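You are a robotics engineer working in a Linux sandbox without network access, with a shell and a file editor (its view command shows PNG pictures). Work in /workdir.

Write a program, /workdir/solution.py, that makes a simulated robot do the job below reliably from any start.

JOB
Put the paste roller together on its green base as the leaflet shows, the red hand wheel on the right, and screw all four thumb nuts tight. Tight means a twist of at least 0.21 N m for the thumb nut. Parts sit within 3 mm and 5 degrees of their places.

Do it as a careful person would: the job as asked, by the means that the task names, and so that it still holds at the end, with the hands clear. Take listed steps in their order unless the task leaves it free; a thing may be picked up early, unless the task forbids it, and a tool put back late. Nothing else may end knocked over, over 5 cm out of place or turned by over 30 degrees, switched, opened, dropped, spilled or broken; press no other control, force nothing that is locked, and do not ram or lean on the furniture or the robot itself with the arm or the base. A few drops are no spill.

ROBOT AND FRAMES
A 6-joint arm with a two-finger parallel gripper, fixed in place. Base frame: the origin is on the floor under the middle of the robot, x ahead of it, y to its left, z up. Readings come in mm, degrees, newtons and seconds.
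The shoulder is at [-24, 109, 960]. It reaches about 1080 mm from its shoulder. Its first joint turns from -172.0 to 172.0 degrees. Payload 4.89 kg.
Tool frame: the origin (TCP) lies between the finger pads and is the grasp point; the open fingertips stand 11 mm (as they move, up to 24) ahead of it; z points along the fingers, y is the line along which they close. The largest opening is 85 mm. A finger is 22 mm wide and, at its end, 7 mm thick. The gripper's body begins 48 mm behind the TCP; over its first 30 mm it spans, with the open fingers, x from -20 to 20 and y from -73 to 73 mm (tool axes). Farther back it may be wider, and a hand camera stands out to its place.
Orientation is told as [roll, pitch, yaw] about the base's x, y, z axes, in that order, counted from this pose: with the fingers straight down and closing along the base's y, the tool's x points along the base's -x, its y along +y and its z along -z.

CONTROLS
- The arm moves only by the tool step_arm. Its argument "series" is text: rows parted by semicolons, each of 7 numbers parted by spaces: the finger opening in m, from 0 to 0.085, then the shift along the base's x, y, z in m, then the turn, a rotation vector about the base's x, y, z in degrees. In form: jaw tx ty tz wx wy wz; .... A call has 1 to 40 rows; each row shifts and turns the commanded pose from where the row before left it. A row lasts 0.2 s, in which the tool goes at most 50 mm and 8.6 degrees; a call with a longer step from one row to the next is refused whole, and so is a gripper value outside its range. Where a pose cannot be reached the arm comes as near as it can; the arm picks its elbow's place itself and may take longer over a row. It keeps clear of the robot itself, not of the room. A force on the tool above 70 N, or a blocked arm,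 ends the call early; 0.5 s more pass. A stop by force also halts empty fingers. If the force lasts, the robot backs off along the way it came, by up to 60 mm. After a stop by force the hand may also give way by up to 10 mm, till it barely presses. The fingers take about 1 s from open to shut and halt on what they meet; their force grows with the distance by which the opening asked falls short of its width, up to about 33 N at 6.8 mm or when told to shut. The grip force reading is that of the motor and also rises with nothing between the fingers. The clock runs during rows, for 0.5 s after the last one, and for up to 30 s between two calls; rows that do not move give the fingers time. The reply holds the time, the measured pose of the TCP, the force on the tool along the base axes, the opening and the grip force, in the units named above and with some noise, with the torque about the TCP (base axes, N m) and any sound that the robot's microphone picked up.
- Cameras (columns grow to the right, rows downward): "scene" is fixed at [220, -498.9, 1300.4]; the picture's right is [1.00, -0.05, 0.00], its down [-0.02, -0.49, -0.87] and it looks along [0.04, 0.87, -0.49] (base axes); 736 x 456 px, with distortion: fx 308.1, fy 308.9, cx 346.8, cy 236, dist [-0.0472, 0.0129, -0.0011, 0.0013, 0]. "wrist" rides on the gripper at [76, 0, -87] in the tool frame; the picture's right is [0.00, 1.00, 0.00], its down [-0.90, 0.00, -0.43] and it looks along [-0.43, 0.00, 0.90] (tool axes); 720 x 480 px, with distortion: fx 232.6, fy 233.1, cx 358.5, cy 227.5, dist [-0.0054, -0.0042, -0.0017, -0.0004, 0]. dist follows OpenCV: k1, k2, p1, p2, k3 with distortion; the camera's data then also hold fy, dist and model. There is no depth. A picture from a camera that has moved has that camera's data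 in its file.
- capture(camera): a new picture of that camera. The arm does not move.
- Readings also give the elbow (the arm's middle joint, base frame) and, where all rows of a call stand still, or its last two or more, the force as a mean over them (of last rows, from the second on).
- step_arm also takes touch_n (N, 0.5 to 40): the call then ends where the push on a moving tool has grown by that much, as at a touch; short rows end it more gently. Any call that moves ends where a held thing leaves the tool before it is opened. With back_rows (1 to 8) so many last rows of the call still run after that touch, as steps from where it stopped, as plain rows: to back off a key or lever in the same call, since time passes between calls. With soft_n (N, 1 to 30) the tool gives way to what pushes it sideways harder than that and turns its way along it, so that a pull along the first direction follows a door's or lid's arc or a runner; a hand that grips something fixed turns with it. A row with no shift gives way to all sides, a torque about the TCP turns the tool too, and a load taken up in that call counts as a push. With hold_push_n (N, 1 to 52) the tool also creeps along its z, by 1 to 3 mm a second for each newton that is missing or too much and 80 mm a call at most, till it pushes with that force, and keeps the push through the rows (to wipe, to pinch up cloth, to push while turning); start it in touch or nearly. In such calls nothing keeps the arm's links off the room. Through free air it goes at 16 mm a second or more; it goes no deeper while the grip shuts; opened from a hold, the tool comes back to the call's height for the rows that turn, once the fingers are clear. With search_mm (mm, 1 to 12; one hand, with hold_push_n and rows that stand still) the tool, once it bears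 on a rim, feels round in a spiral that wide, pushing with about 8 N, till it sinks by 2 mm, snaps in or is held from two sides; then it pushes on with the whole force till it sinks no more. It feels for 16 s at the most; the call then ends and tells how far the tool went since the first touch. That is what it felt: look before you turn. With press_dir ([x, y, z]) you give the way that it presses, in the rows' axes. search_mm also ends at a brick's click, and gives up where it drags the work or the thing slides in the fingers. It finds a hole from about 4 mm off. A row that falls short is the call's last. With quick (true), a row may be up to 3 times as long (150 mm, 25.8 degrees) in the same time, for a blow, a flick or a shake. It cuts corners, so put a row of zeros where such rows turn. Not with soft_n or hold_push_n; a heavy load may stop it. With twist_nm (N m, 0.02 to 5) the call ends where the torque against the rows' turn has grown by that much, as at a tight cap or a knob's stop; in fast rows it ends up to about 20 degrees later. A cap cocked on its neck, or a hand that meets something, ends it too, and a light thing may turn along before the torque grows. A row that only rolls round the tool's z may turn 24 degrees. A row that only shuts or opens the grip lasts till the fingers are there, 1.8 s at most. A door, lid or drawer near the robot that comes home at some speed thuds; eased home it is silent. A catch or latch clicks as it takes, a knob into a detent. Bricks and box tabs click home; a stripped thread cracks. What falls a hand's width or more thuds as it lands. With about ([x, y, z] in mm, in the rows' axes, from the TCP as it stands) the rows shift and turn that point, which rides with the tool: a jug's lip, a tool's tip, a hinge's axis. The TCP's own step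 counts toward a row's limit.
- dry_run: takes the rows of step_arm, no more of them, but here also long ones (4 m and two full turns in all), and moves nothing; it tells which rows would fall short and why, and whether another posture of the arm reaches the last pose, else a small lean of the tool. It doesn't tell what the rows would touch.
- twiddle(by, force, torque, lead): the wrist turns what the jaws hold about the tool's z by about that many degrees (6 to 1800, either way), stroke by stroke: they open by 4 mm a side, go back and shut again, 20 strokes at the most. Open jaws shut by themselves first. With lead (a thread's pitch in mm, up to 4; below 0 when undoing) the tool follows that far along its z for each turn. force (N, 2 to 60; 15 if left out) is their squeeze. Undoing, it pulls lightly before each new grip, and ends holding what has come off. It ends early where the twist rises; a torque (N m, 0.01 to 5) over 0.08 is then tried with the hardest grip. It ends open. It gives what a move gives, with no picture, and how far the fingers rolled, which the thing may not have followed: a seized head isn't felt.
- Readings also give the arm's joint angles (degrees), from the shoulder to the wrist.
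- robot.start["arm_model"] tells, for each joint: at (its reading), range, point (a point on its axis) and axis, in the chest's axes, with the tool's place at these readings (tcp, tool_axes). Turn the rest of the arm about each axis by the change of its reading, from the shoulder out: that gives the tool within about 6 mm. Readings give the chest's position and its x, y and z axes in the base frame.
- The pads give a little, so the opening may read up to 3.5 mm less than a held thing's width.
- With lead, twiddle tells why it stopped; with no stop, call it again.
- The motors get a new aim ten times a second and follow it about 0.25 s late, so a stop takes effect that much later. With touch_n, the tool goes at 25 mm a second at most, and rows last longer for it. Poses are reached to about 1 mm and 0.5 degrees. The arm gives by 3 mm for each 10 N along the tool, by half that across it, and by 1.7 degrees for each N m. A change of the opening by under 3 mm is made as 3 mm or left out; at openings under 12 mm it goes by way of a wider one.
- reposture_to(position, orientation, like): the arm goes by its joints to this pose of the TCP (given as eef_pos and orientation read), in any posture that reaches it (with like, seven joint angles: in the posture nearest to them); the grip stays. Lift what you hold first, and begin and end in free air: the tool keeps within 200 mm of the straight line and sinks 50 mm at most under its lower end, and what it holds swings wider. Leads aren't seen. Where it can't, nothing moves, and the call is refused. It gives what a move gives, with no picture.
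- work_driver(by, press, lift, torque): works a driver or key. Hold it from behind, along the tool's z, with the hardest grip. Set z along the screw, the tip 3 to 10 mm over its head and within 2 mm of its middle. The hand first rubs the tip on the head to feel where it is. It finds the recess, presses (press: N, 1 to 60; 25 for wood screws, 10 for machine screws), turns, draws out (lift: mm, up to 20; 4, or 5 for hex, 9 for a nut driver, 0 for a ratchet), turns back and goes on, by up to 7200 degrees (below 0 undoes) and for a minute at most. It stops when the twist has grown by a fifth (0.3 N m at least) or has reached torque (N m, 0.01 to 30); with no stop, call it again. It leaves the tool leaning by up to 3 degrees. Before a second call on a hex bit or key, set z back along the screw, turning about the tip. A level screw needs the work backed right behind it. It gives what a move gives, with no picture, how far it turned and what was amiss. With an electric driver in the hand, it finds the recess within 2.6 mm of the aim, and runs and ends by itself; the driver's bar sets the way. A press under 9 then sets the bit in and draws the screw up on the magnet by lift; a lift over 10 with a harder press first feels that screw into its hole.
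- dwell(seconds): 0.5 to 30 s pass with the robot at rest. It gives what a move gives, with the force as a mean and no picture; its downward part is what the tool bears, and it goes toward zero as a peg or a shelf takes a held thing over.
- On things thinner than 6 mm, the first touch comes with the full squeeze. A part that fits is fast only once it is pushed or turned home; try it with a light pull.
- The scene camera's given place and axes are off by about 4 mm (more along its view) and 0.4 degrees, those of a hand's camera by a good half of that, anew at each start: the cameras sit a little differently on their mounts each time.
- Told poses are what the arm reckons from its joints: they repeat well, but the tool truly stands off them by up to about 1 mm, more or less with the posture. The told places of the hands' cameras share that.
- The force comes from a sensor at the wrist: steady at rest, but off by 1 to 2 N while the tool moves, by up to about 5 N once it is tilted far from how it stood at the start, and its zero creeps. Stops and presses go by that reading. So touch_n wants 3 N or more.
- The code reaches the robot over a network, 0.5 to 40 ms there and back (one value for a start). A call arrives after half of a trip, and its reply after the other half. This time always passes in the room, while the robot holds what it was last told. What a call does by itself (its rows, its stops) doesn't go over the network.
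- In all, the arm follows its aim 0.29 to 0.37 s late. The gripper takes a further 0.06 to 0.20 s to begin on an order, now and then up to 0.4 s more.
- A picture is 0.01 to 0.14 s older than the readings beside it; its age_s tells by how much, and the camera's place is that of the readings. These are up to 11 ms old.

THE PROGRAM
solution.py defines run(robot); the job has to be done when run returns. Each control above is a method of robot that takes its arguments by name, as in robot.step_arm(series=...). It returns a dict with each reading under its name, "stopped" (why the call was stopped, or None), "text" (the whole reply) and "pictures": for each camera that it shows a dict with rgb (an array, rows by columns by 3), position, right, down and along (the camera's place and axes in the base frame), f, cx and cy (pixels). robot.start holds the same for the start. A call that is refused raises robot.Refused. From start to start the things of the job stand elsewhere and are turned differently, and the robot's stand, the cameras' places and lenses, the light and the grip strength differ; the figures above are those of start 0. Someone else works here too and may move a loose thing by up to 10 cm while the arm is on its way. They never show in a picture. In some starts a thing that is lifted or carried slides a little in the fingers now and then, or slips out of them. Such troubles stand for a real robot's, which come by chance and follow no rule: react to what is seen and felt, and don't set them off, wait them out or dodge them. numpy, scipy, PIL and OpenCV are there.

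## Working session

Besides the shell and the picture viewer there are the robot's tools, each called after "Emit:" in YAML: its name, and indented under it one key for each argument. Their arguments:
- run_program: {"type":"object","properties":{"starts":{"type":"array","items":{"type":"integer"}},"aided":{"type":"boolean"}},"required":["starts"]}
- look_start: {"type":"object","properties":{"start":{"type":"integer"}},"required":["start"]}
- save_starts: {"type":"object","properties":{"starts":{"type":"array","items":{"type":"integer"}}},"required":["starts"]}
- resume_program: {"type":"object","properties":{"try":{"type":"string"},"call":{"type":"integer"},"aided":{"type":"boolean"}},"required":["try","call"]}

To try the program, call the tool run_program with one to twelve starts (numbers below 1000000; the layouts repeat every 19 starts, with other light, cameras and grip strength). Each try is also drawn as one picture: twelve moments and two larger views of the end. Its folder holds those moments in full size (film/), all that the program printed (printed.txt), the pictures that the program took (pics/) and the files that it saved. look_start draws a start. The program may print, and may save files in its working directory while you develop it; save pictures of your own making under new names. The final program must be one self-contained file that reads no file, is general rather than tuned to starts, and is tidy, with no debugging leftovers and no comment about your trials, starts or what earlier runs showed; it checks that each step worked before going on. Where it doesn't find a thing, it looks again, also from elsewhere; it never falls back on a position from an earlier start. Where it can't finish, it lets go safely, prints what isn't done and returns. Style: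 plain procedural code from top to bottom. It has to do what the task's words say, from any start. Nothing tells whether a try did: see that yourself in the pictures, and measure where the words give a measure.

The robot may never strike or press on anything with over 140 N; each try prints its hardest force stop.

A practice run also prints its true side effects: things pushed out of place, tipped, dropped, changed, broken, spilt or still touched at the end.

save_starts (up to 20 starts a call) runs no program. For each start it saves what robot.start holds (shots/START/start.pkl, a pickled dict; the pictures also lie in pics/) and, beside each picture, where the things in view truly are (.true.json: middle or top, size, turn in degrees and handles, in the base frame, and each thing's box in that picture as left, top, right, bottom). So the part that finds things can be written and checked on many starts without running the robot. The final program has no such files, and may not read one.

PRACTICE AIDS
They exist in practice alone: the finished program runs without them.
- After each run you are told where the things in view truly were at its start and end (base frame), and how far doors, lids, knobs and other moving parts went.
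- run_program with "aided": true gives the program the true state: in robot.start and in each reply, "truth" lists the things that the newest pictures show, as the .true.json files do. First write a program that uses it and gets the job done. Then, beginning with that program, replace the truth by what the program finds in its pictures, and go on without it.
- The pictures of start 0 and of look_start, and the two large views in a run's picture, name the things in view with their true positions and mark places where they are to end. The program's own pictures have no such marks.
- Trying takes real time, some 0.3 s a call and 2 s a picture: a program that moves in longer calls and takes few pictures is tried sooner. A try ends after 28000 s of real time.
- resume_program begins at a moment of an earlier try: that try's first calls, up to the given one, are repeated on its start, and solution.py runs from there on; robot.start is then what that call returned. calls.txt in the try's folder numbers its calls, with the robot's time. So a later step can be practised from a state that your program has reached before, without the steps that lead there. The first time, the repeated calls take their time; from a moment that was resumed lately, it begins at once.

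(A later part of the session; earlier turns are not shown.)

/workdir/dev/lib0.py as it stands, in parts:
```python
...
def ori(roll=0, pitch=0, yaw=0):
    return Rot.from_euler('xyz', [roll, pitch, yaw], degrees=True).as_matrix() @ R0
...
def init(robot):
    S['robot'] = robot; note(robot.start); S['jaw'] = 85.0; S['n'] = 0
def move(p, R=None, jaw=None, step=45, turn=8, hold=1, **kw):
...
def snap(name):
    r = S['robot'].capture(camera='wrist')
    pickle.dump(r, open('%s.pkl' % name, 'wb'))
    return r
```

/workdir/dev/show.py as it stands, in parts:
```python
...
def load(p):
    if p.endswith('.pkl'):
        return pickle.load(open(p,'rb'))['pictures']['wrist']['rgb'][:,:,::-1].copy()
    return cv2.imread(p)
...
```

View /workdir/v/a2.png

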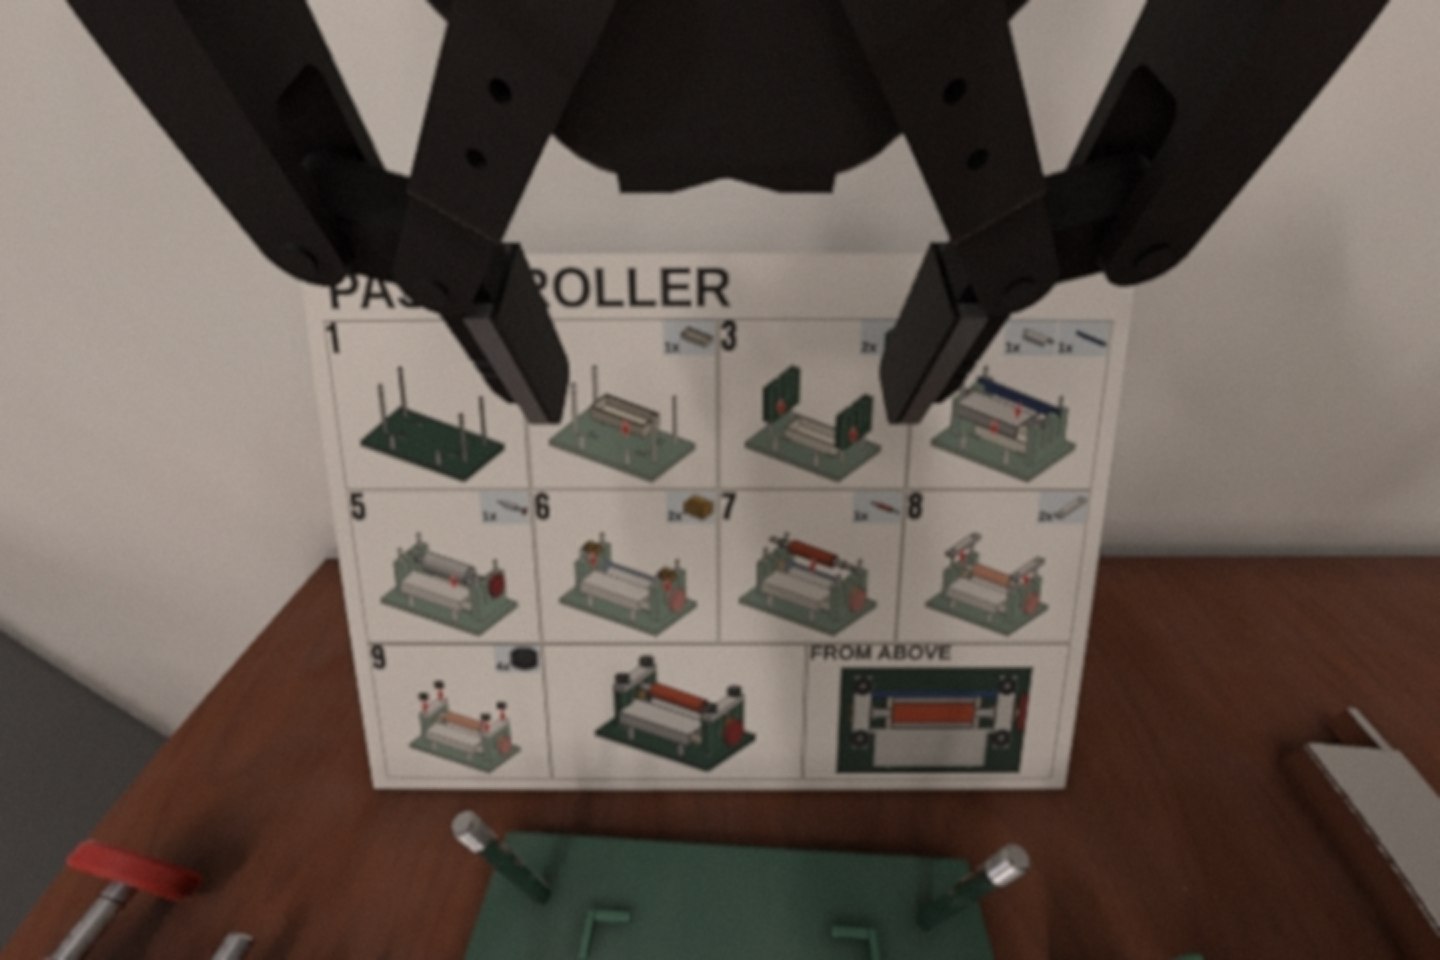

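View /workdir/v/a5.png

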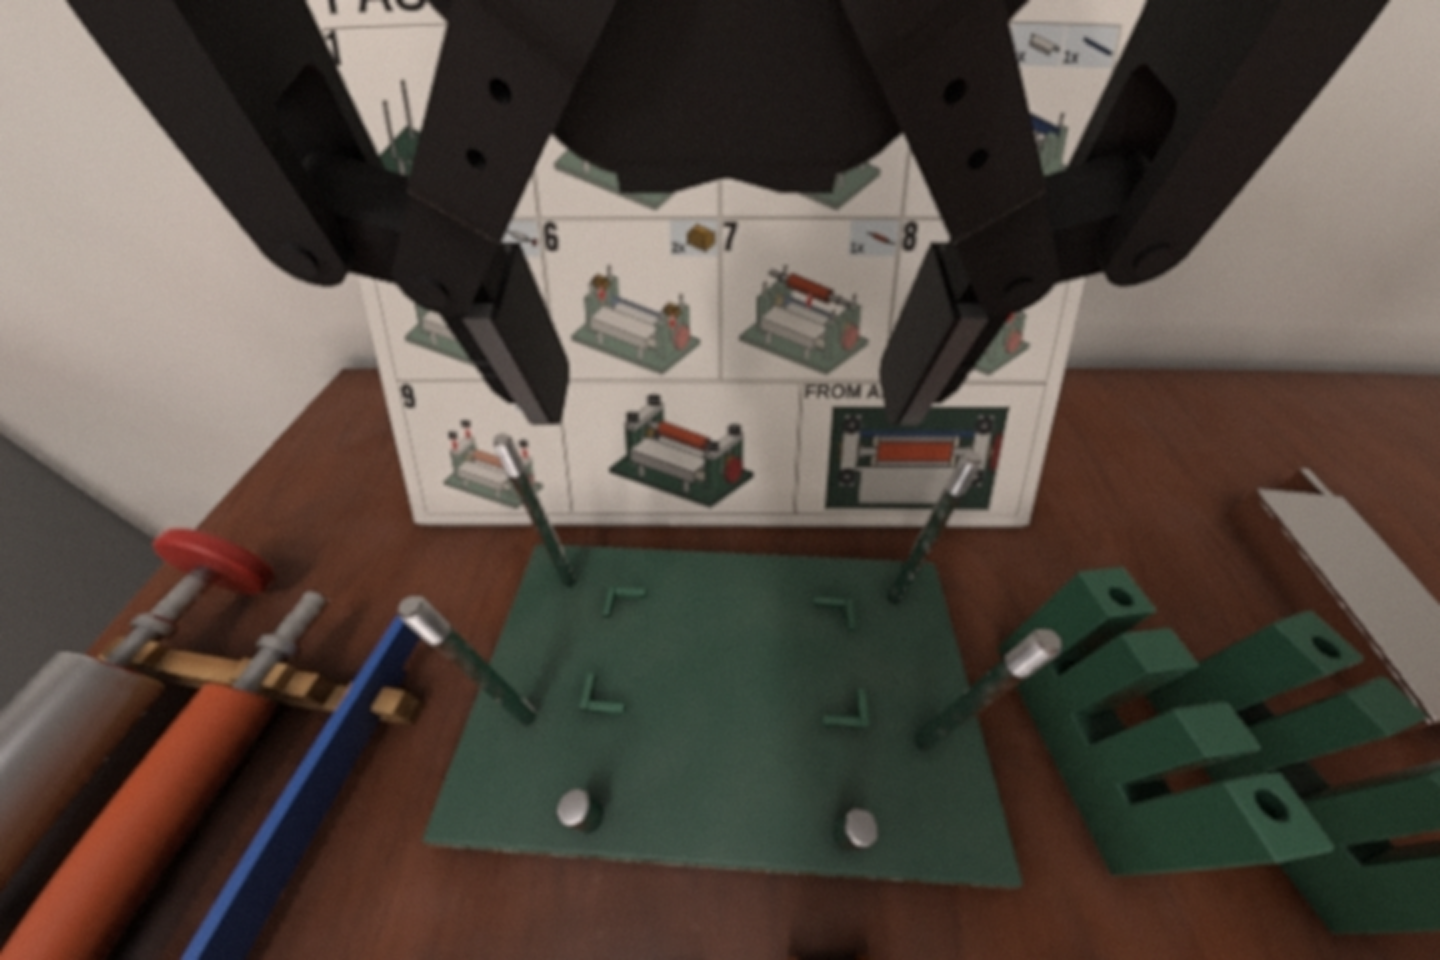

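View /workdir/v/a6.png

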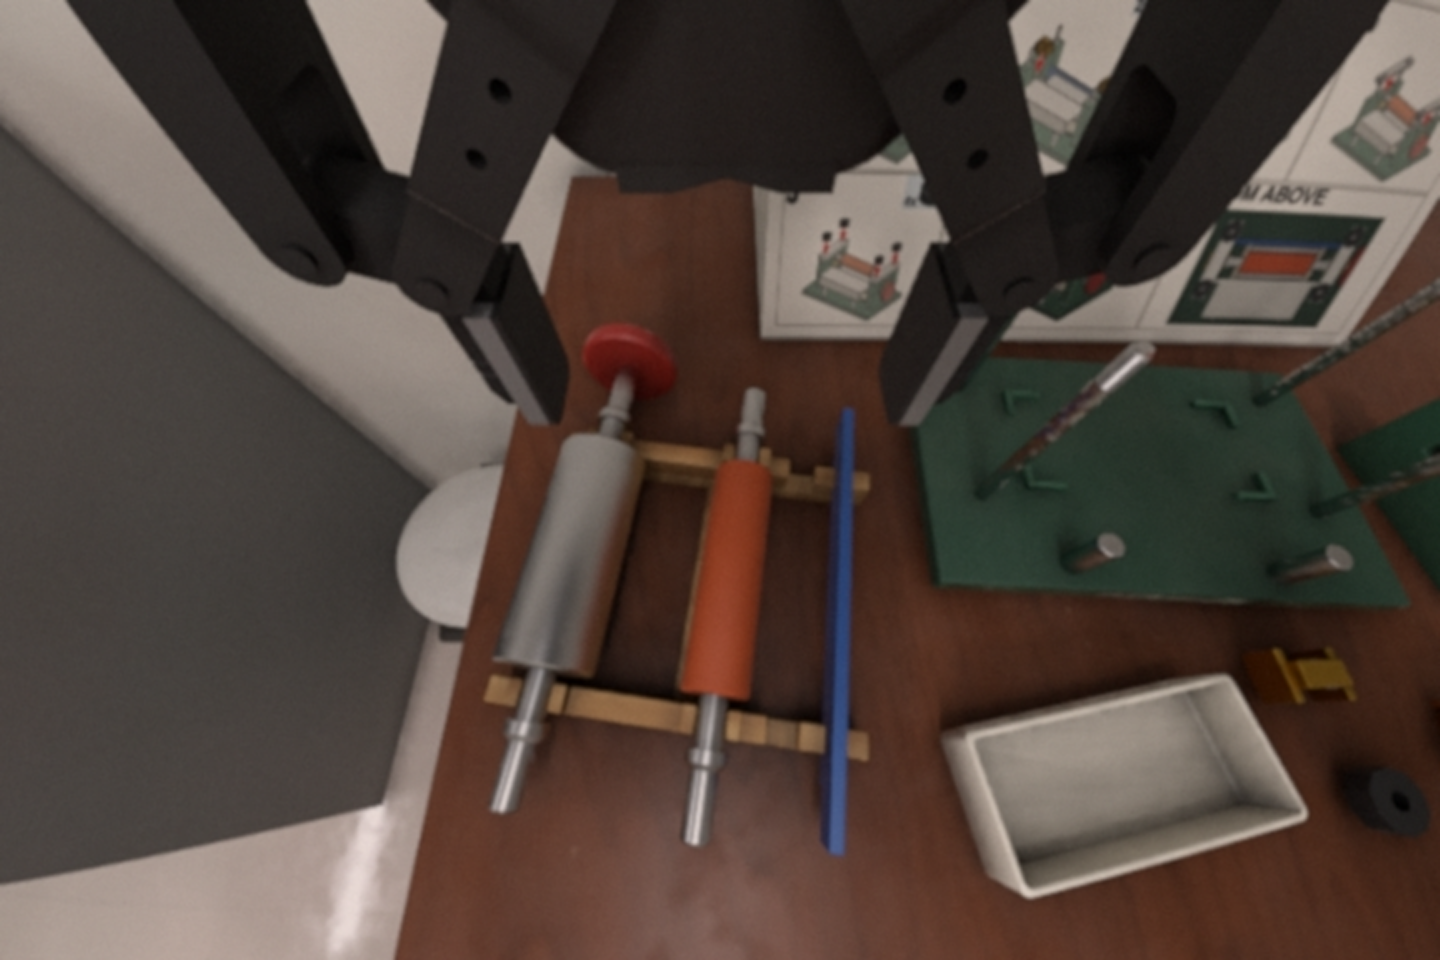

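View /workdir/v/a8.png

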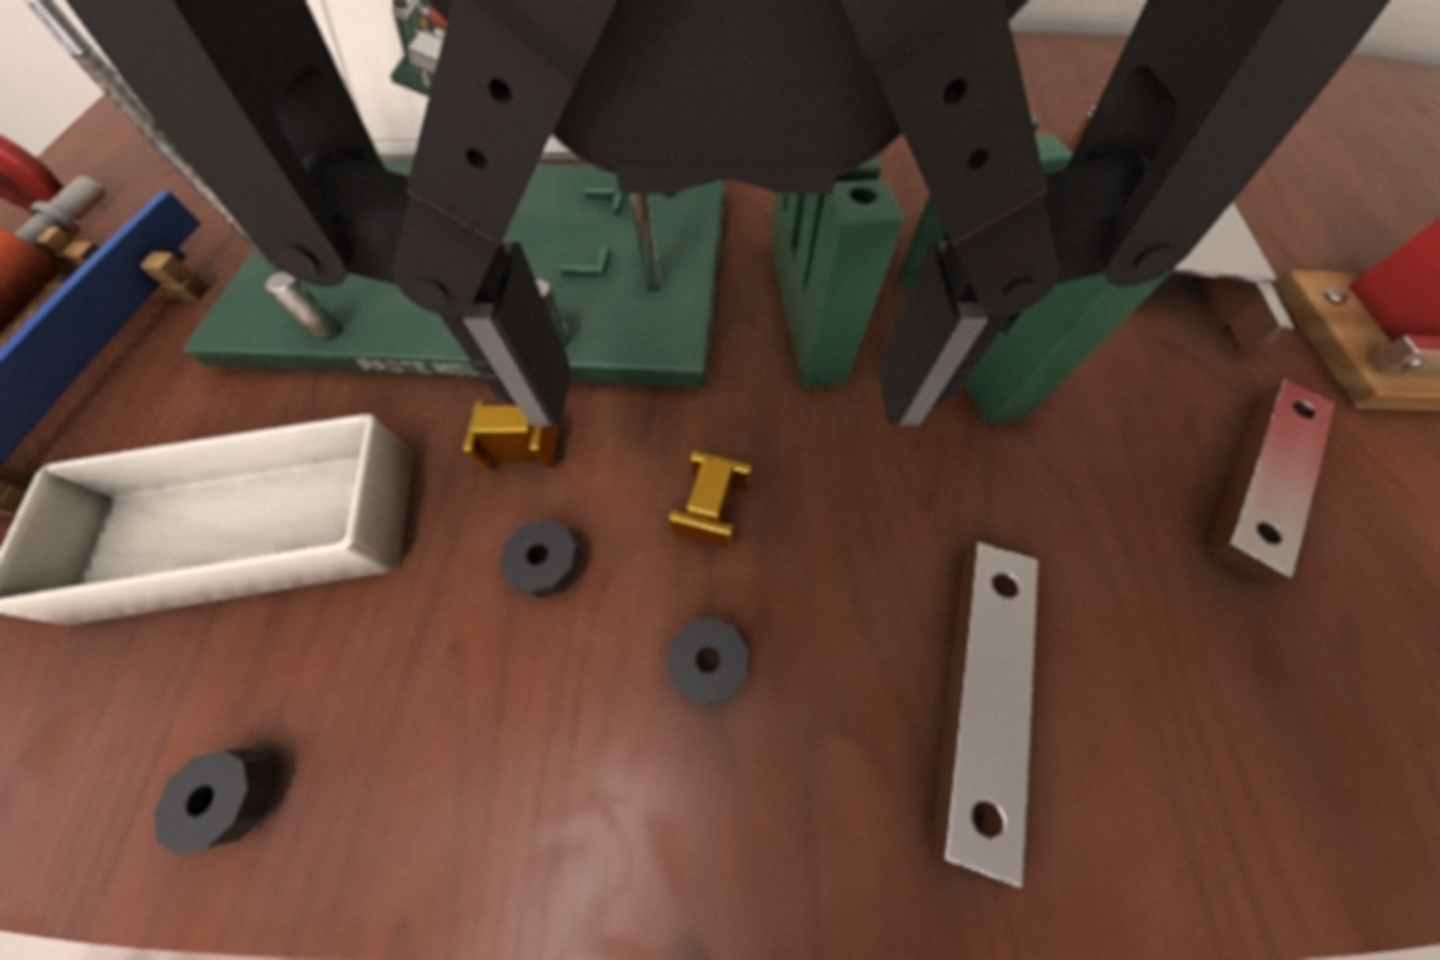

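View /workdir/v/a1.png

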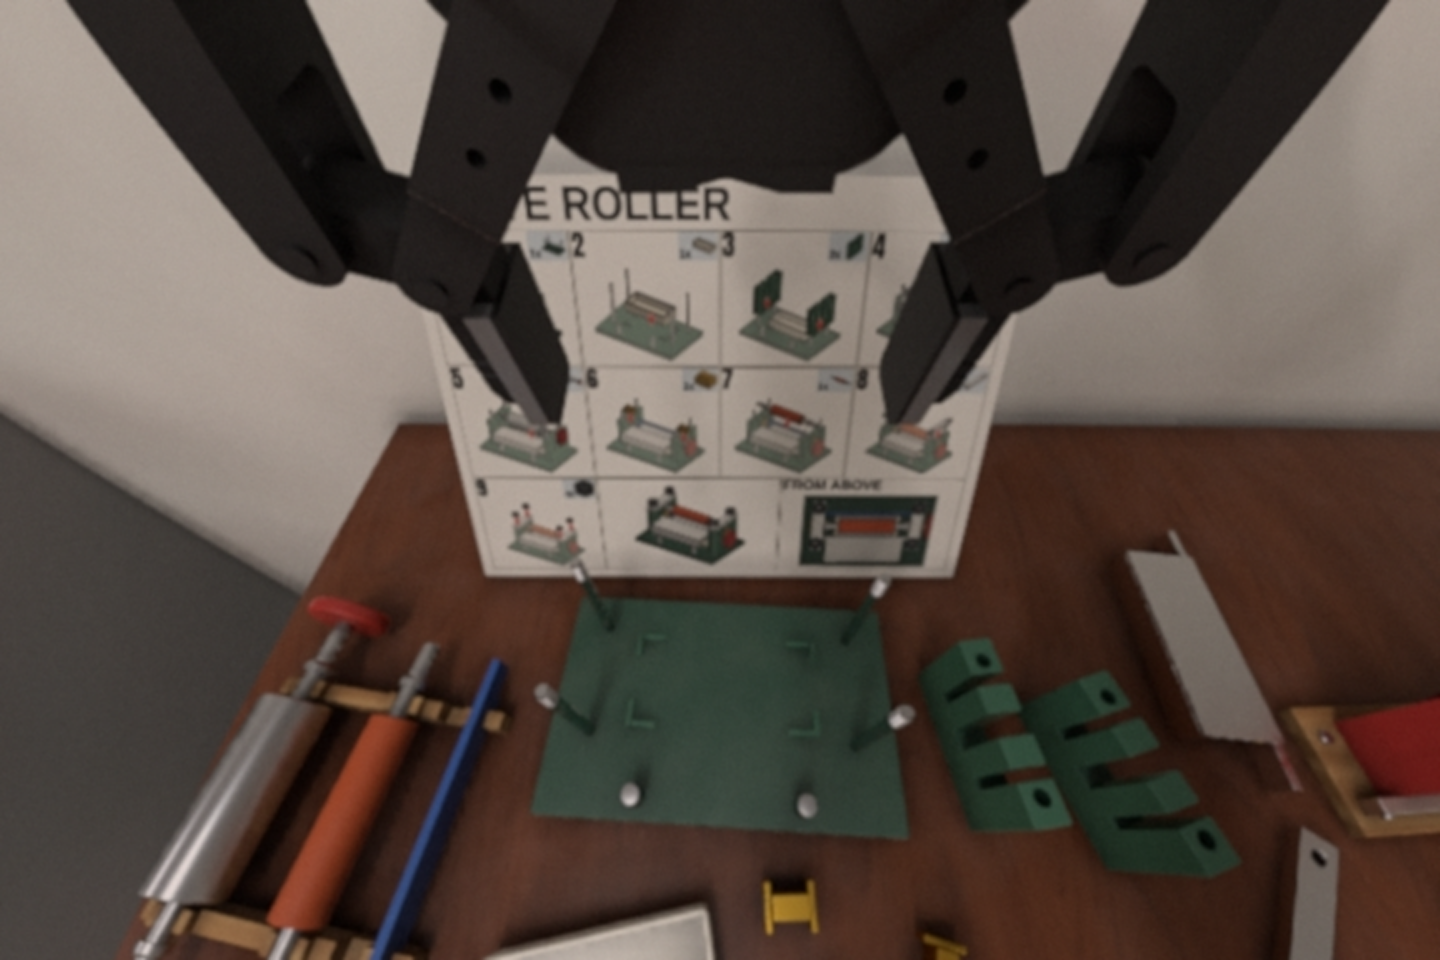

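```bash
cd /workdir; cat > dev/layouts.py <<'EOF'
import pickle,json,cv2,numpy as np
ims=[];lay=[]
col={'paste roller base':(0,120,0),'side cheek':(0,200,0),'bearing block':(0,200,255),'bridge':(150,150,150),'paste trough':(200,100,200),'feed plate':(80,80,80),'paste drum':(0,0,255),'rubber roller':(0,100,255),'scraper':(255,0,0),'thumb nut':(0,0,0)}
ALL={}
for i in range(19):
    s=pickle.load(open(f'shots/{i}/start.pkl','rb'))
    im=s['pictures']['wrist']['rgb'][::-1,::-1,::-1]
    ims.append(cv2.putText(cv2.resize(im[40:400,90:630],(396,264),interpolation=cv2.INTER_AREA),str(i),(5,20),0,0.7,(0,255,255),2))
    T={}
    for c in ('scene','wrist'):
        for t in json.load(open(f'shots/{i}/pics/000_{c}.true.json'))['things']:
            T[(t['name'],tuple(t['centre']))]=t
    ALL[i]=list(T.values())
    L=np.full((264,396,3),255,np.uint8)
    def px(p): return (int(228-p[1]*0.36),int(264-(p[0]-420)*0.36))
    for t in T.values():
        a=np.radians(t['yaw']);R=np.array([[np.cos(a),-np.sin(a)],[np.sin(a),np.cos(a)]])
        P=[np.array(t['centre'][:2])+R@(np.array(t['size'][:2])/2*k) for k in ([1,1],[1,-1],[-1,-1],[-1,1])]
        cv2.polylines(L,[np.array([px(p) for p in P])],True,col[t['name']],1,cv2.LINE_AA)
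        cv2.line(L,px(t['centre']),px((P[0]+P[1])/2),col[t['name']],1)
    cv2.putText(L,str(i),(5,20),0,0.7,(0,0,0),2);cv2.rectangle(L,(0,0),(395,263),(0,0,0))
    lay.append(L)
pickle.dump(ALL,open('dev/all_truth.pkl','wb'))
for n,a in (('starts',ims),('lay',lay)):
    a.append(a[0]*0)
    cv2.imwrite(f'v/{n}.png',np.vstack([np.hstack(a[r*4:r*4+4]) for r in range(5)]))
EOF
python3 dev/layouts.py
```

```text
(no output)
```

View /workdir/v/starts.png

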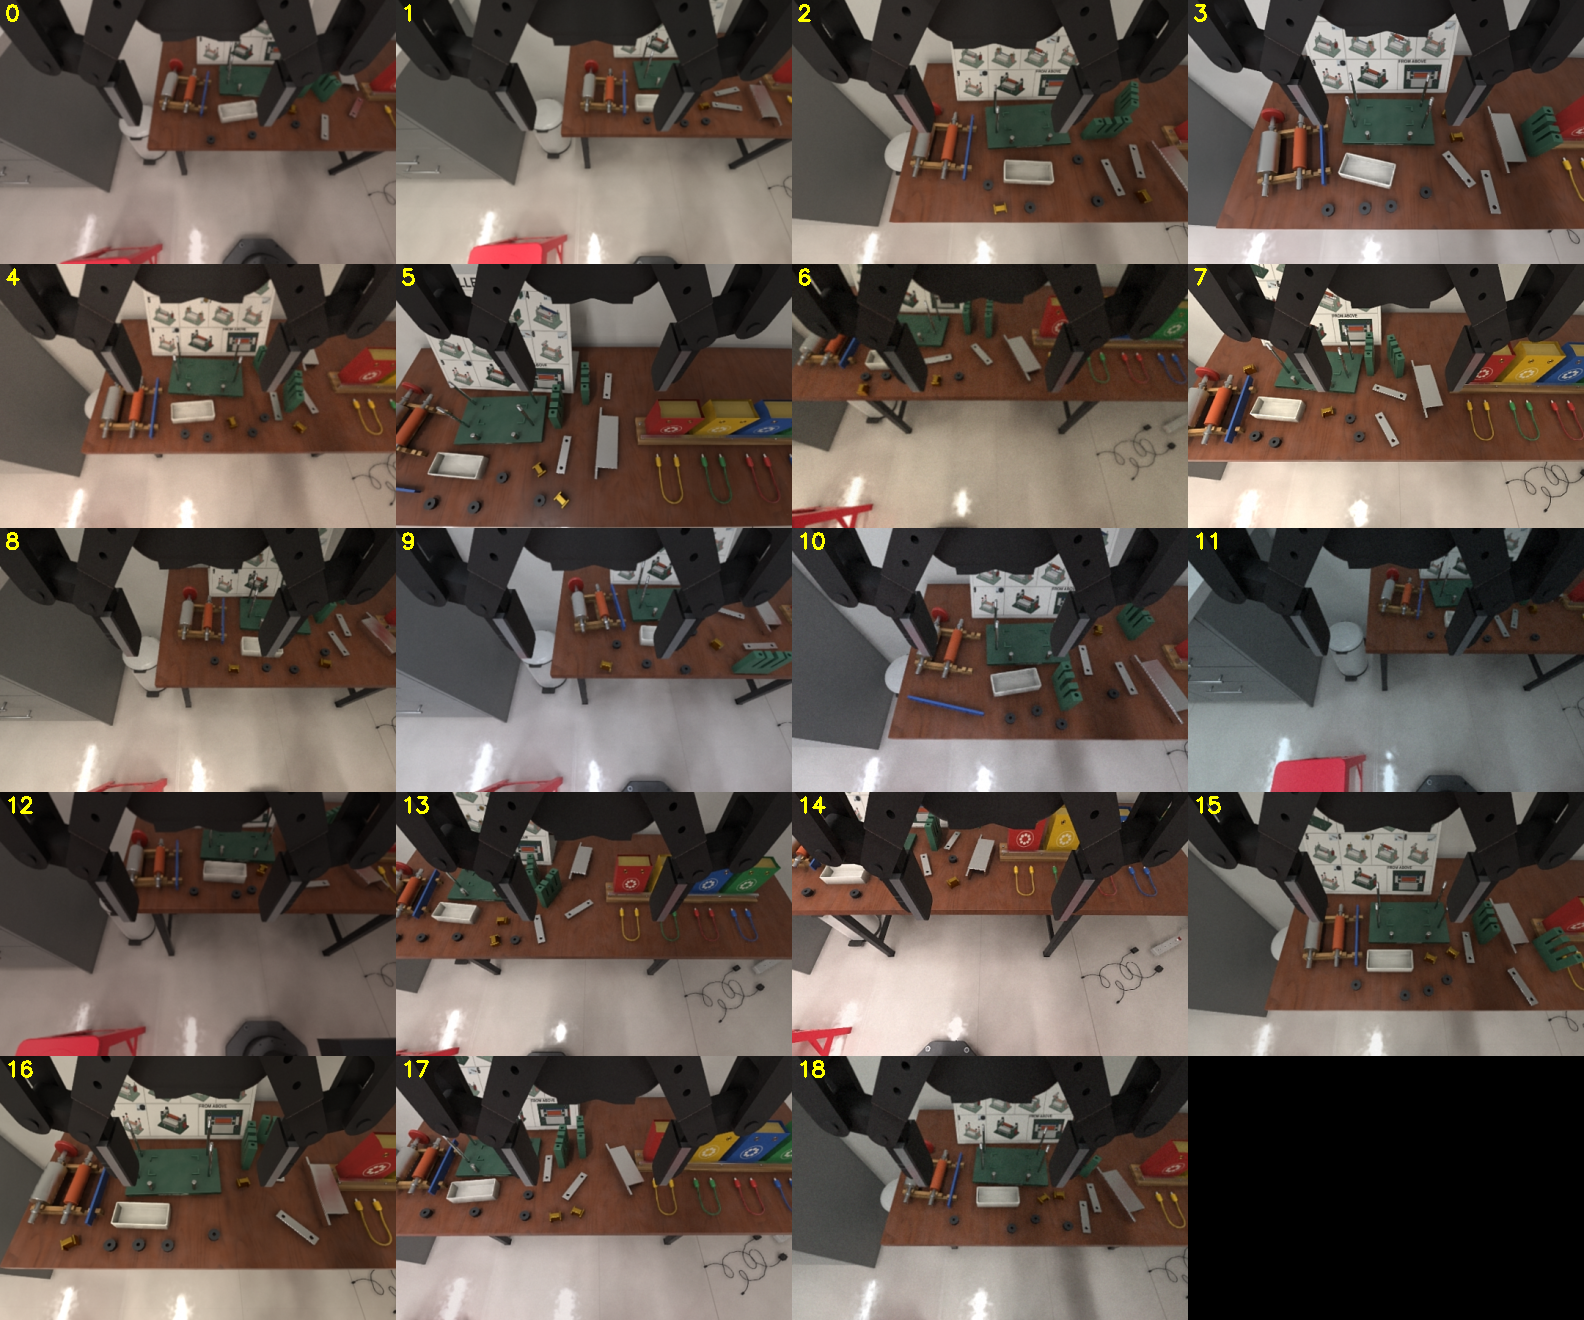

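View /workdir/v/lay.png

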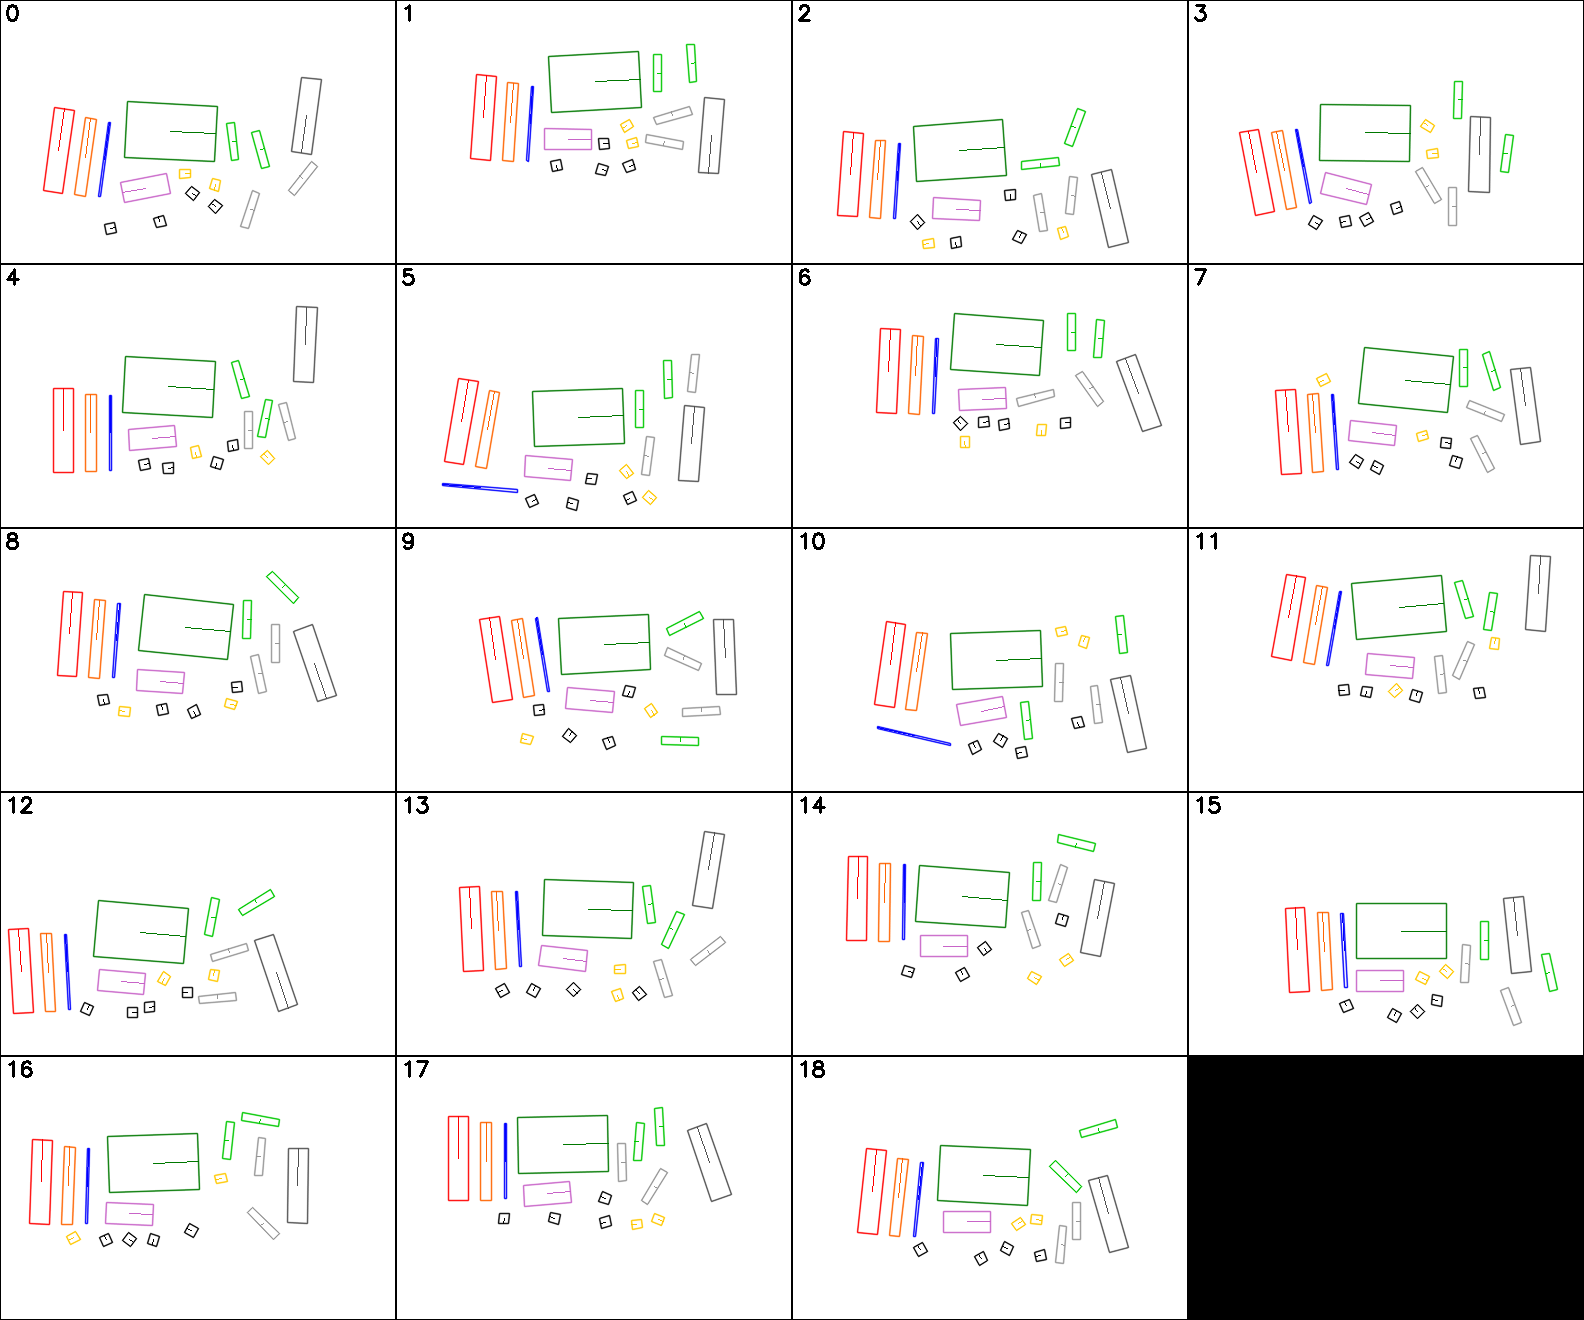

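```bash
cd /workdir; python3 -c "
import pickle,cv2,numpy as np
A=pickle.load(open('dev/all_truth.pkl','rb'))
for i in range(19):
    s=pickle.load(open(f'shots/{i}/start.pkl','rb'))
    P=s['pictures']['wrist']
    g=cv2.cvtColor(P['rgb'],cv2.COLOR_RGB2GRAY).astype(np.float32)
    def gr(g): return np.hypot(cv2.Sobel(g,-1,1,0),cv2.Sobel(g,-1,0,1))
    a=gr(g);b=gr(cv2.GaussianBlur(g,(0,0),2));m=b>np.percentile(b,99)
    n=np.median(np.abs(g-cv2.GaussianBlur(g,(0,0),1.5)))
    print(i,'sharp %.2f noise %.2f'%(np.percentile(a[m]/b[m],90),n),P['rgb'].reshape(-1,3).mean(0).round(),P['f'],P['cx'],P['cy'],P['dist'],[(t['centre'],t['yaw'],t['tilt'],t['foot_top_z']) for t in A[i] if t['name'] in('scraper',)], [(t['yaw'],t['tilt']) for t in A[i] if t['name']=='feed plate'])
for i in (3,7,14):
  print(i)
  for t in A[i]: print('  ',t['name'],t['centre'],t['yaw'])
"
```

```text
0 sharp 2.00 noise 0.75 [107.  90.  83.] 232.6 358.5 227.5 [-0.0054 -0.0042 -0.0017 -0.0004  0.    ] [([710.0, 343.0, 762.0], -8.0, 0, [750.0, 774.0])] [(173.0, 0)]
1 sharp 2.20 noise 0.64 [122. 106.  97.] 232.6 358.5 227.5 [-0.0054 -0.0042 -0.0017 -0.0004  0.    ] [([810.0, 261.0, 762.0], -4.0, 0, [750.0, 774.0])] [(176.0, 0)]
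2 sharp 2.48 noise 0.86 [106.  93.  83.] 232.6 358.5 227.5 [-0.0054 -0.0042 -0.0017 -0.0004  0.    ] [([651.0, 341.0, 762.0], -4.0, 0, [750.0, 774.0])] [(13.0, 0)]
3 sharp 2.79 noise 0.75 [114. 103.  97.] 232.6 358.5 227.5 [-0.0054 -0.0042 -0.0017 -0.0004  0.    ] [([691.0, 313.0, 762.0], 11.0, 0, [750.0, 774.0])] [(-1.0, 0)]
4 sharp 2.15 noise 1.26 [127. 106.  93.] 232.6 358.5 227.5 [-0.0054 -0.0042 -0.0017 -0.0004  0.    ] [([684.0, 327.0, 762.0], 0.0, 0, [750.0, 774.0])] [(-3.0, 0)]
5 sharp 2.70 noise 0.80 [97. 83. 75.] 232.6 358.5 227.5 [-0.0054 -0.0042 -0.0017 -0.0004  0.    ] [([532.0, 400.0, 752.0], 85.0, 0, [740.0, 764.0])] [(-5.0, 0)]
6 sharp 2.13 noise 1.66 [111.  93.  80.] 232.6 358.5 227.5 [-0.0054 -0.0042 -0.0017 -0.0004  0.    ] [([842.0, 236.0, 762.0], -3.0, 0, [750.0, 774.0])] [(20.0, 0)]
7 sharp 3.06 noise 1.14 [135. 117. 103.] 232.6 358.5 227.5 [-0.0054 -0.0042 -0.0017 -0.0004  0.    ] [([687.0, 225.0, 762.0], 4.0, 0, [750.0, 774.0])] [(8.0, 0)]
8 sharp 2.46 noise 1.14 [116.  99.  89.] 232.6 358.5 227.5 [-0.0054 -0.0042 -0.0017 -0.0004  0.    ] [([841.0, 310.0, 762.0], -4.0, 0, [750.0, 774.0])] [(-161.0, 0)]
9 sharp 2.41 noise 1.06 [112. 102. 103.] 232.6 358.5 227.5 [-0.0054 -0.0042 -0.0017 -0.0004  0.    ] [([801.0, 227.0, 762.0], 9.0, 0, [750.0, 774.0])] [(2.0, 0)]
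10 sharp 2.53 noise 1.62 [107.  99.  98.] 232.6 358.5 227.5 [-0.0054 -0.0042 -0.0017 -0.0004  0.    ] [([576.0, 294.0, 752.0], 77.0, 0, [740.0, 764.0])] [(13.0, 0)]
11 sharp 2.47 noise 1.63 [87. 85. 86.] 232.6 358.5 227.5 [-0.0054 -0.0042 -0.0017 -0.0004  0.    ] [([874.0, 227.0, 762.0], -10.0, 0, [750.0, 774.0])] [(-4.0, 0)]
12 sharp 2.20 noise 0.65 [82. 65. 61.] 232.6 358.5 227.5 [-0.0054 -0.0042 -0.0017 -0.0004  0.    ] [([654.0, 445.0, 762.0], 3.0, 0, [750.0, 774.0])] [(-161.0, 0)]
13 sharp 2.65 noise 1.04 [109.  94.  88.] 232.6 358.5 227.5 [-0.0054 -0.0042 -0.0017 -0.0004  0.    ] [([772.0, 294.0, 762.0], 3.0, 0, [750.0, 774.0])] [(-9.0, 0)]
14 sharp 2.99 noise 1.49 [135. 114. 107.] 232.6 358.5 227.5 [-0.0054 -0.0042 -0.0017 -0.0004  0.    ] [([847.0, 322.0, 762.0], -1.0, 0, [750.0, 774.0])] [(-11.0, 0)]
15 sharp 2.66 noise 1.13 [96. 87. 80.] 232.6 358.5 227.5 [-0.0054 -0.0042 -0.0017 -0.0004  0.    ] [([713.0, 200.0, 762.0], 3.0, 0, [750.0, 774.0])] [(6.0, 0)]
16 sharp 2.68 noise 0.67 [111.  96.  83.] 232.6 358.5 227.5 [-0.0054 -0.0042 -0.0017 -0.0004  0.    ] [([792.0, 390.0, 762.0], -2.0, 0, [750.0, 774.0])] [(-1.0, 0)]
17 sharp 2.66 noise 1.05 [121. 105.  98.] 232.6 358.5 227.5 [-0.0054 -0.0042 -0.0017 -0.0004  0.    ] [([861.0, 329.0, 762.0], 0.0, 0, [750.0, 774.0])] [(19.0, 0)]
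18 sharp 2.47 noise 1.62 [104.  93.  87.] 232.6 358.5 227.5 [-0.0054 -0.0042 -0.0017 -0.0004  0.    ] [([755.0, 283.0, 762.0], -6.0, 0, [750.0, 774.0])] [(16.0, 0)]
3
   paste roller base [784.0, 141.0, 804.0] -91.0
   side cheek [726.0, -253.0, 781.0] 82.0
   bearing block [726.0, -45.0, 753.0] -84.0
   bridge [637.0, -35.0, 746.0] 121.0
   side cheek [876.0, -117.0, 781.0] -91.0
   bearing block [804.0, -33.0, 753.0] 57.0
   bridge [580.0, -101.0, 746.0] -90.0
   paste trough [629.0, 194.0, 754.0] -104.0
   feed plate [724.0, -177.0, 753.0] -1.0
   paste drum [675.0, 442.0, 772.0] 11.0
   rubber roller [681.0, 366.0, 772.0] 11.0
   scraper [691.0, 313.0, 762.0] 11.0
   thumb nut [535.0, 280.0, 747.0] -121.0
   thumb nut [538.0, 196.0, 747.0] 105.0
   thumb nut [543.0, 137.0, 747.0] -62.0
   thumb nut [575.0, 54.0, 747.0] -73.0
7
   paste roller base [831.0, 28.0, 804.0] -96.0
   side cheek [865.0, -132.0, 781.0] -89.0
   bearing block [831.0, 257.0, 753.0] 117.0
   bridge [745.0, -193.0, 746.0] 158.0
   side cheek [856.0, -210.0, 781.0] -73.0
   bearing block [676.0, -18.0, 753.0] -73.0
   bridge [626.0, -184.0, 746.0] -63.0
   paste trough [684.0, 121.0, 754.0] -96.0
   feed plate [760.0, -304.0, 753.0] 8.0
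   paste drum [687.0, 355.0, 772.0] 4.0
   rubber roller [684.0, 279.0, 772.0] 4.0
   scraper [687.0, 225.0, 762.0] 4.0
   thumb nut [605.0, 165.0, 747.0] -123.0
   thumb nut [588.0, 108.0, 747.0] 64.0
   thumb nut [604.0, -111.0, 747.0] -17.0
   thumb nut [657.0, -83.0, 747.0] -96.0
14
   paste roller base [862.0, 159.0, 804.0] -94.0
   side cheek [905.0, -47.0, 781.0] -91.0
   bearing block [687.0, -129.0, 753.0] -55.0
   bridge [772.0, -30.0, 746.0] 108.0
   side cheek [1011.0, -156.0, 781.0] 166.0
   bearing block [637.0, -40.0, 753.0] -120.0
   bridge [898.0, -106.0, 746.0] -108.0
   paste trough [725.0, 212.0, 754.0] -90.0
   feed plate [803.0, -215.0, 753.0] -11.0
   paste drum [857.0, 452.0, 772.0] -1.0
   rubber roller [847.0, 376.0, 772.0] -1.0
   scraper [847.0, 322.0, 762.0] -1.0
   thumb nut [655.0, 311.0, 747.0] -108.0
   thumb nut [647.0, 160.0, 747.0] 28.0
   thumb nut [718.0, 98.0, 747.0] -145.0
   thumb nut [798.0, -117.0, 747.0] -16.0
```

```bash
cd /workdir; cat dev/lib0.py > solution.py; cat >> solution.py <<'EOF'
def view(name, p, rpy):
    move(p, ori(*rpy), hold=2); snap(name)
def around(name, c, z, yaws, back=40):
    for y in yaws:
        a = np.radians(y)
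        view('%s_%d' % (name, y), [c[0] + back * np.cos(a), c[1] + back * np.sin(a), z], (0, 0, y))
def run(robot):
    init(robot)
    move([700, -185, 1000], ori(0, 0, 0))
    around('ch', (858, -190), 850, (0, 90), 10)
    view('ch_side', [850, -250, 850], (0, -20, 90))
    view('ch_side2', [800, -270, 820], (0, -10, 70))
    around('feed', (760, -304), 850, (90, 0, -90), 10)
    view('feed_side', [730, -290, 810], (0, -30, -90))
    view('feed_side2', [690, -240, 790], (0, -30, -90))
    view('feed_end0', [660, -300, 800], (0, -20, 0))
    view('feed_end', [600, -320, 775], (0, -30, 8))
    move([640, -200, 800], ori(0, 0, 0))
    around('br', (626, -184), 785, (0, 90), 40)
    around('nut', (604, -111), 785, (90, 0), 40)
    around('blk', (676, -18), 790, (0, 60), 20)
    view('blk_s1', [640, -25, 785], (0, -30, 17))
    move([660, -50, 810], ori(0, 0, 60))
    view('blk_s2', [685, -50, 785], (0, -30, 107))
    move([660, -18, 820], ori(0, 0, 0))
    around('tr', (684, 121), 810, (0, -90), 15)
    move([684, 280, 850], ori(0, 0, -90))
    around('rack', (686, 290), 850, (-90, 0, 90), 30)
    view('rack_s', [686, 200, 830], (0, -30, 90))
    view('rack_e', [560, 300, 830], (0, -35, 0))
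    view('rack_w', [800, 330, 840], (0, 0, 0))
    move([780, 300, 930], ori(0, 0, 0))
    around('base', (825, 28), 930, (0, -90, 90), 20)
    view('base_l', [850, 120, 900], (0, 0, 0))
    view('base_r', [850, -70, 900], (0, 0, 0))
    move([700, 30, 900], ori(0, 0, 0))
    view('base_f', [700, 30, 850], (0, -35, 0))
    move([700, 30, 1000], ori(0, -25, 0))
    for k, y in enumerate((150, 50, -50, -120)):
        view('leafA%d' % k, [1000, y, 1020], (0, -35, 0))
    for k, y in enumerate((-100, 20, 140)):
        view('leafB%d' % k, [985, y, 945], (0, -20, 0))
    move([850, 30, 1050], ori(0, 0, 0))
EOF
python3 - <<'EOF'
import pickle,numpy as np,cv2
def ray(P,u,v):
    K=np.array([[P['f'],0,P['cx']],[0,P['fy'],P['cy']],[0,0,1]])
    x,y=cv2.undistortPoints(np.array([[[u,v]]],float),K,np.array(P['dist']))[0,0]
    d=P['right']*x+P['down']*y+P['along'];return P['position'],d/np.linalg.norm(d)
def tri(obs):
    A=np.zeros((3,3));b=np.zeros(3)
    for n,u,v in obs:
        P=pickle.load(open(f'/workdir/runs/004_start0/{n}.pkl','rb'))['pictures']['wrist']
        o,d=ray(P,719-u/2,479-v/2);M=np.eye(3)-np.outer(d,d);A+=M;b+=M@o
    return np.linalg.solve(A,b).round(1)
print(tri([('a2',374,788),('a5',415,523),('a1',486,575)]),tri([('a2',1065,788),('a5',1029,525),('a1',953,576)]),tri([('a2',719,489),('a5',720,217),('a1',720,367)]),tri([('a2',719,320),('a1',720,230)]))
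print(tri([('a2',330,558),('a5',344,368),('a1',400,424)]))
EOF
```

```text
[901.6 371.3 745.1] [901.5 -51.  742.9] [991.2 160.3 903.9] [1035.7  160.1  978.8]
[1100.1  532.1  738.2]
```

Emit:
run_program:
  starts: [7]

```text
start 7: the program ran to its end; ended at 99 s after 89 calls; force stops 0; side effects: none; picture: runs/005_start7/film.png
truly, at the start (base frame, mm): paste roller base middle [831.0, 28.0, 804.0], turned -96.0 degrees; side cheek middle [865.0, -132.0, 781.0], turned -89.0 degrees; bearing block middle [831.0, 257.0, 753.0], turned 117.0 degrees; bridge middle [745.0, -193.0, 746.0], turned 158.0 degrees; side cheek middle [856.0, -210.0, 781.0], turned -73.0 degrees; bearing block middle [676.0, -18.0, 753.0], turned -73.0 degrees; bridge middle [626.0, -184.0, 746.0], turned -63.0 degrees; paste trough middle [684.0, 121.0, 754.0], turned -96.0 degrees; feed plate middle [760.0, -304.0, 753.0], turned 8.0 degrees; paste drum middle [687.0, 355.0, 772.0], turned 4.0 degrees; rubber roller middle [684.0, 279.0, 772.0], turned 4.0 degrees; scraper middle [687.0, 225.0, 762.0], turned 4.0 degrees; thumb nut middle [605.0, 165.0, 747.0], turned -123.0 degrees; thumb nut middle [588.0, 108.0, 747.0], turned 64.0 degrees; thumb nut middle [604.0, -111.0, 747.0], turned -17.0 degrees; thumb nut middle [657.0, -83.0, 747.0], turned -96.0 degrees
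truly, at the end (base frame, mm): paste roller base middle [831.0, 28.0, 804.0], turned -96.0 degrees; side cheek middle [865.0, -132.0, 781.0], turned -89.0 degrees; bearing block middle [831.0, 257.0, 753.0], turned 117.0 degrees; bridge middle [745.0, -193.0, 746.0], turned 158.0 degrees; side cheek middle [856.0, -210.0, 781.0], turned -73.0 degrees; bearing block middle [676.0, -18.0, 753.0], turned -73.0 degrees; bridge middle [626.0, -184.0, 746.0], turned -63.0 degrees; paste trough middle [684.0, 121.0, 754.0], turned -96.0 degrees; feed plate middle [760.0, -304.0, 753.0], turned 8.0 degrees; paste drum middle [687.0, 355.0, 772.0], turned 4.0 degrees; rubber roller middle [684.0, 279.0, 772.0], turned 4.0 degrees; scraper middle [687.0, 225.0, 762.0], turned 4.0 degrees; thumb nut middle [605.0, 165.0, 747.0], turned -123.0 degrees; thumb nut middle [588.0, 108.0, 747.0], turned 64.0 degrees; thumb nut middle [604.0, -111.0, 747.0], turned -17.0 degrees; thumb nut middle [657.0, -83.0, 747.0], turned -96.0 degrees
290.2, 850.6] [0.0, 0.4, 0.0] None [13.1, 39.0, 0.0, 81.2, 119.8, 89.9, 13.1] []
move [686. 320. 850.] -> [686.7, 319.7, 849.0] [-0.1, -0.3, 89.7] None [16.0, 37.2, 0.0, 84.8, 122.2, 89.8, -73.8] []
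move [686 200 830] -> [685.4, 199.9, 830.2] [-0.1, -30.2, 90.1] None [-5.1, 33.2, 0.0, 100.6, 130.8, 59.9, -96.0] []
move [560 300 830] -> [560.5, 299.8, 830.5] [0.2, -34.9, 0.0] None [23.0, 28.9, 0.0, 126.9, 188.6, 102.8, 19.2] []
move [800 330 840] -> [799.6, 329.7, 839.3] [0.0, 0.2, 0.2] None [14.5, 51.7, 0.0, 59.5, 111.0, 90.0, 14.3] []
move [780 300 930] -> [780.8, 300.2, 929.9] [0.0, 0.1, 0.2] None [12.7, 43.0, 0.0, 61.5, 104.4, 90.0, 12.6] []
move [845.  28. 930.] -> [844.8, 27.5, 929.9] [-0.2, -0.2, -0.2] None [-7.7, 43.6, 0.0, 60.6, 104.4, 90.2, -7.6] []
move [825.   8. 930.] -> [825.6, 8.9, 930.1] [0.1, -0.2, -90.1] None [-9.4, 40.7, 0.0, 65.7, 106.5, 90.2, 80.7] []
move [825.  48. 930.] -> [825.7, 28.3, 930.1] [0.0, 0.3, 176.8] None [-8.0, 40.7, 0.0, 65.8, 106.8, 89.9, 175.2] []
move [850 120 900] -> [825.0, 27.4, 929.9] [0.0, 0.3, 176.9] None [-8.0, 40.6, 0.0, 65.9, 106.8, 89.9, 175.1] []
move [850 -70 900] -> [825.2, 25.8, 929.9] [0.0, 0.3, 176.4] None [-8.1, 40.6, 0.0, 65.9, 106.8, 89.9, 175.5] []
move [700  30 900] -> [825.2, 25.8, 930.0] [0.0, 0.3, 176.4] None [-8.1, 40.6, 0.0, 65.9, 106.8, 90.0, 175.5] []
move [700  30 850] -> [824.0, 24.5, 929.2] [-0.7, 0.2, 176.4] None [-8.5, 40.5, 0.0, 66.2, 106.8, 89.3, 175.1] []
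move [ 700   30 1000] -> [823.3, 23.6, 929.1] [-0.7, 0.2, 175.9] None [-8.6, 40.4, 0.0, 66.4, 106.9, 89.3, 175.6] []
move [1000  150 1020] -> [824.0, 22.7, 929.8] [-1.4, 0.1, 175.9] None [-8.8, 40.4, 0.0, 66.1, 106.5, 88.6, 175.3] []
move [1000   50 1020] -> [824.6, 22.2, 930.3] [-1.4, 0.1, 175.9] None [-8.9, 40.5, 0.0, 65.9, 106.4, 88.6, 175.3] []
move [1000  -50 1020] -> [824.6, 22.1, 930.3] [-1.8, 0.4, 175.9] None [-9.0, 40.3, 0.0, 66.3, 106.9, 88.1, 175.1] []
move [1000 -120 1020] -> [825.6, 18.8, 930.5] [-2.6, 0.2, 175.3] None [-9.5, 40.5, 0.0, 65.9, 106.4, 87.4, 175.2] []
move [ 985 -100  945] -> [825.7, 18.9, 930.6] [-2.6, 0.2, 175.3] None [-9.5, 40.5, 0.0, 65.9, 106.4, 87.4, 175.2] []
move [985  20 945] -> [825.9, 17.2, 930.5] [-2.6, 0.2, 175.3] None [-9.6, 40.5, 0.0, 65.8, 106.4, 87.4, 175.1] []
move [985 140 945] -> [826.4, 16.5, 930.9] [-3.1, 0.1, 174.9] None [-9.8, 40.6, 0.0, 65.6, 106.2, 86.9, 175.3] []
move [ 850   30 1050] -> [826.6, 16.7, 930.9] [-3.0, 0.1, 174.9] None [-9.8, 40.7, 0.0, 65.6, 106.2, 87.0, 175.3] []
```

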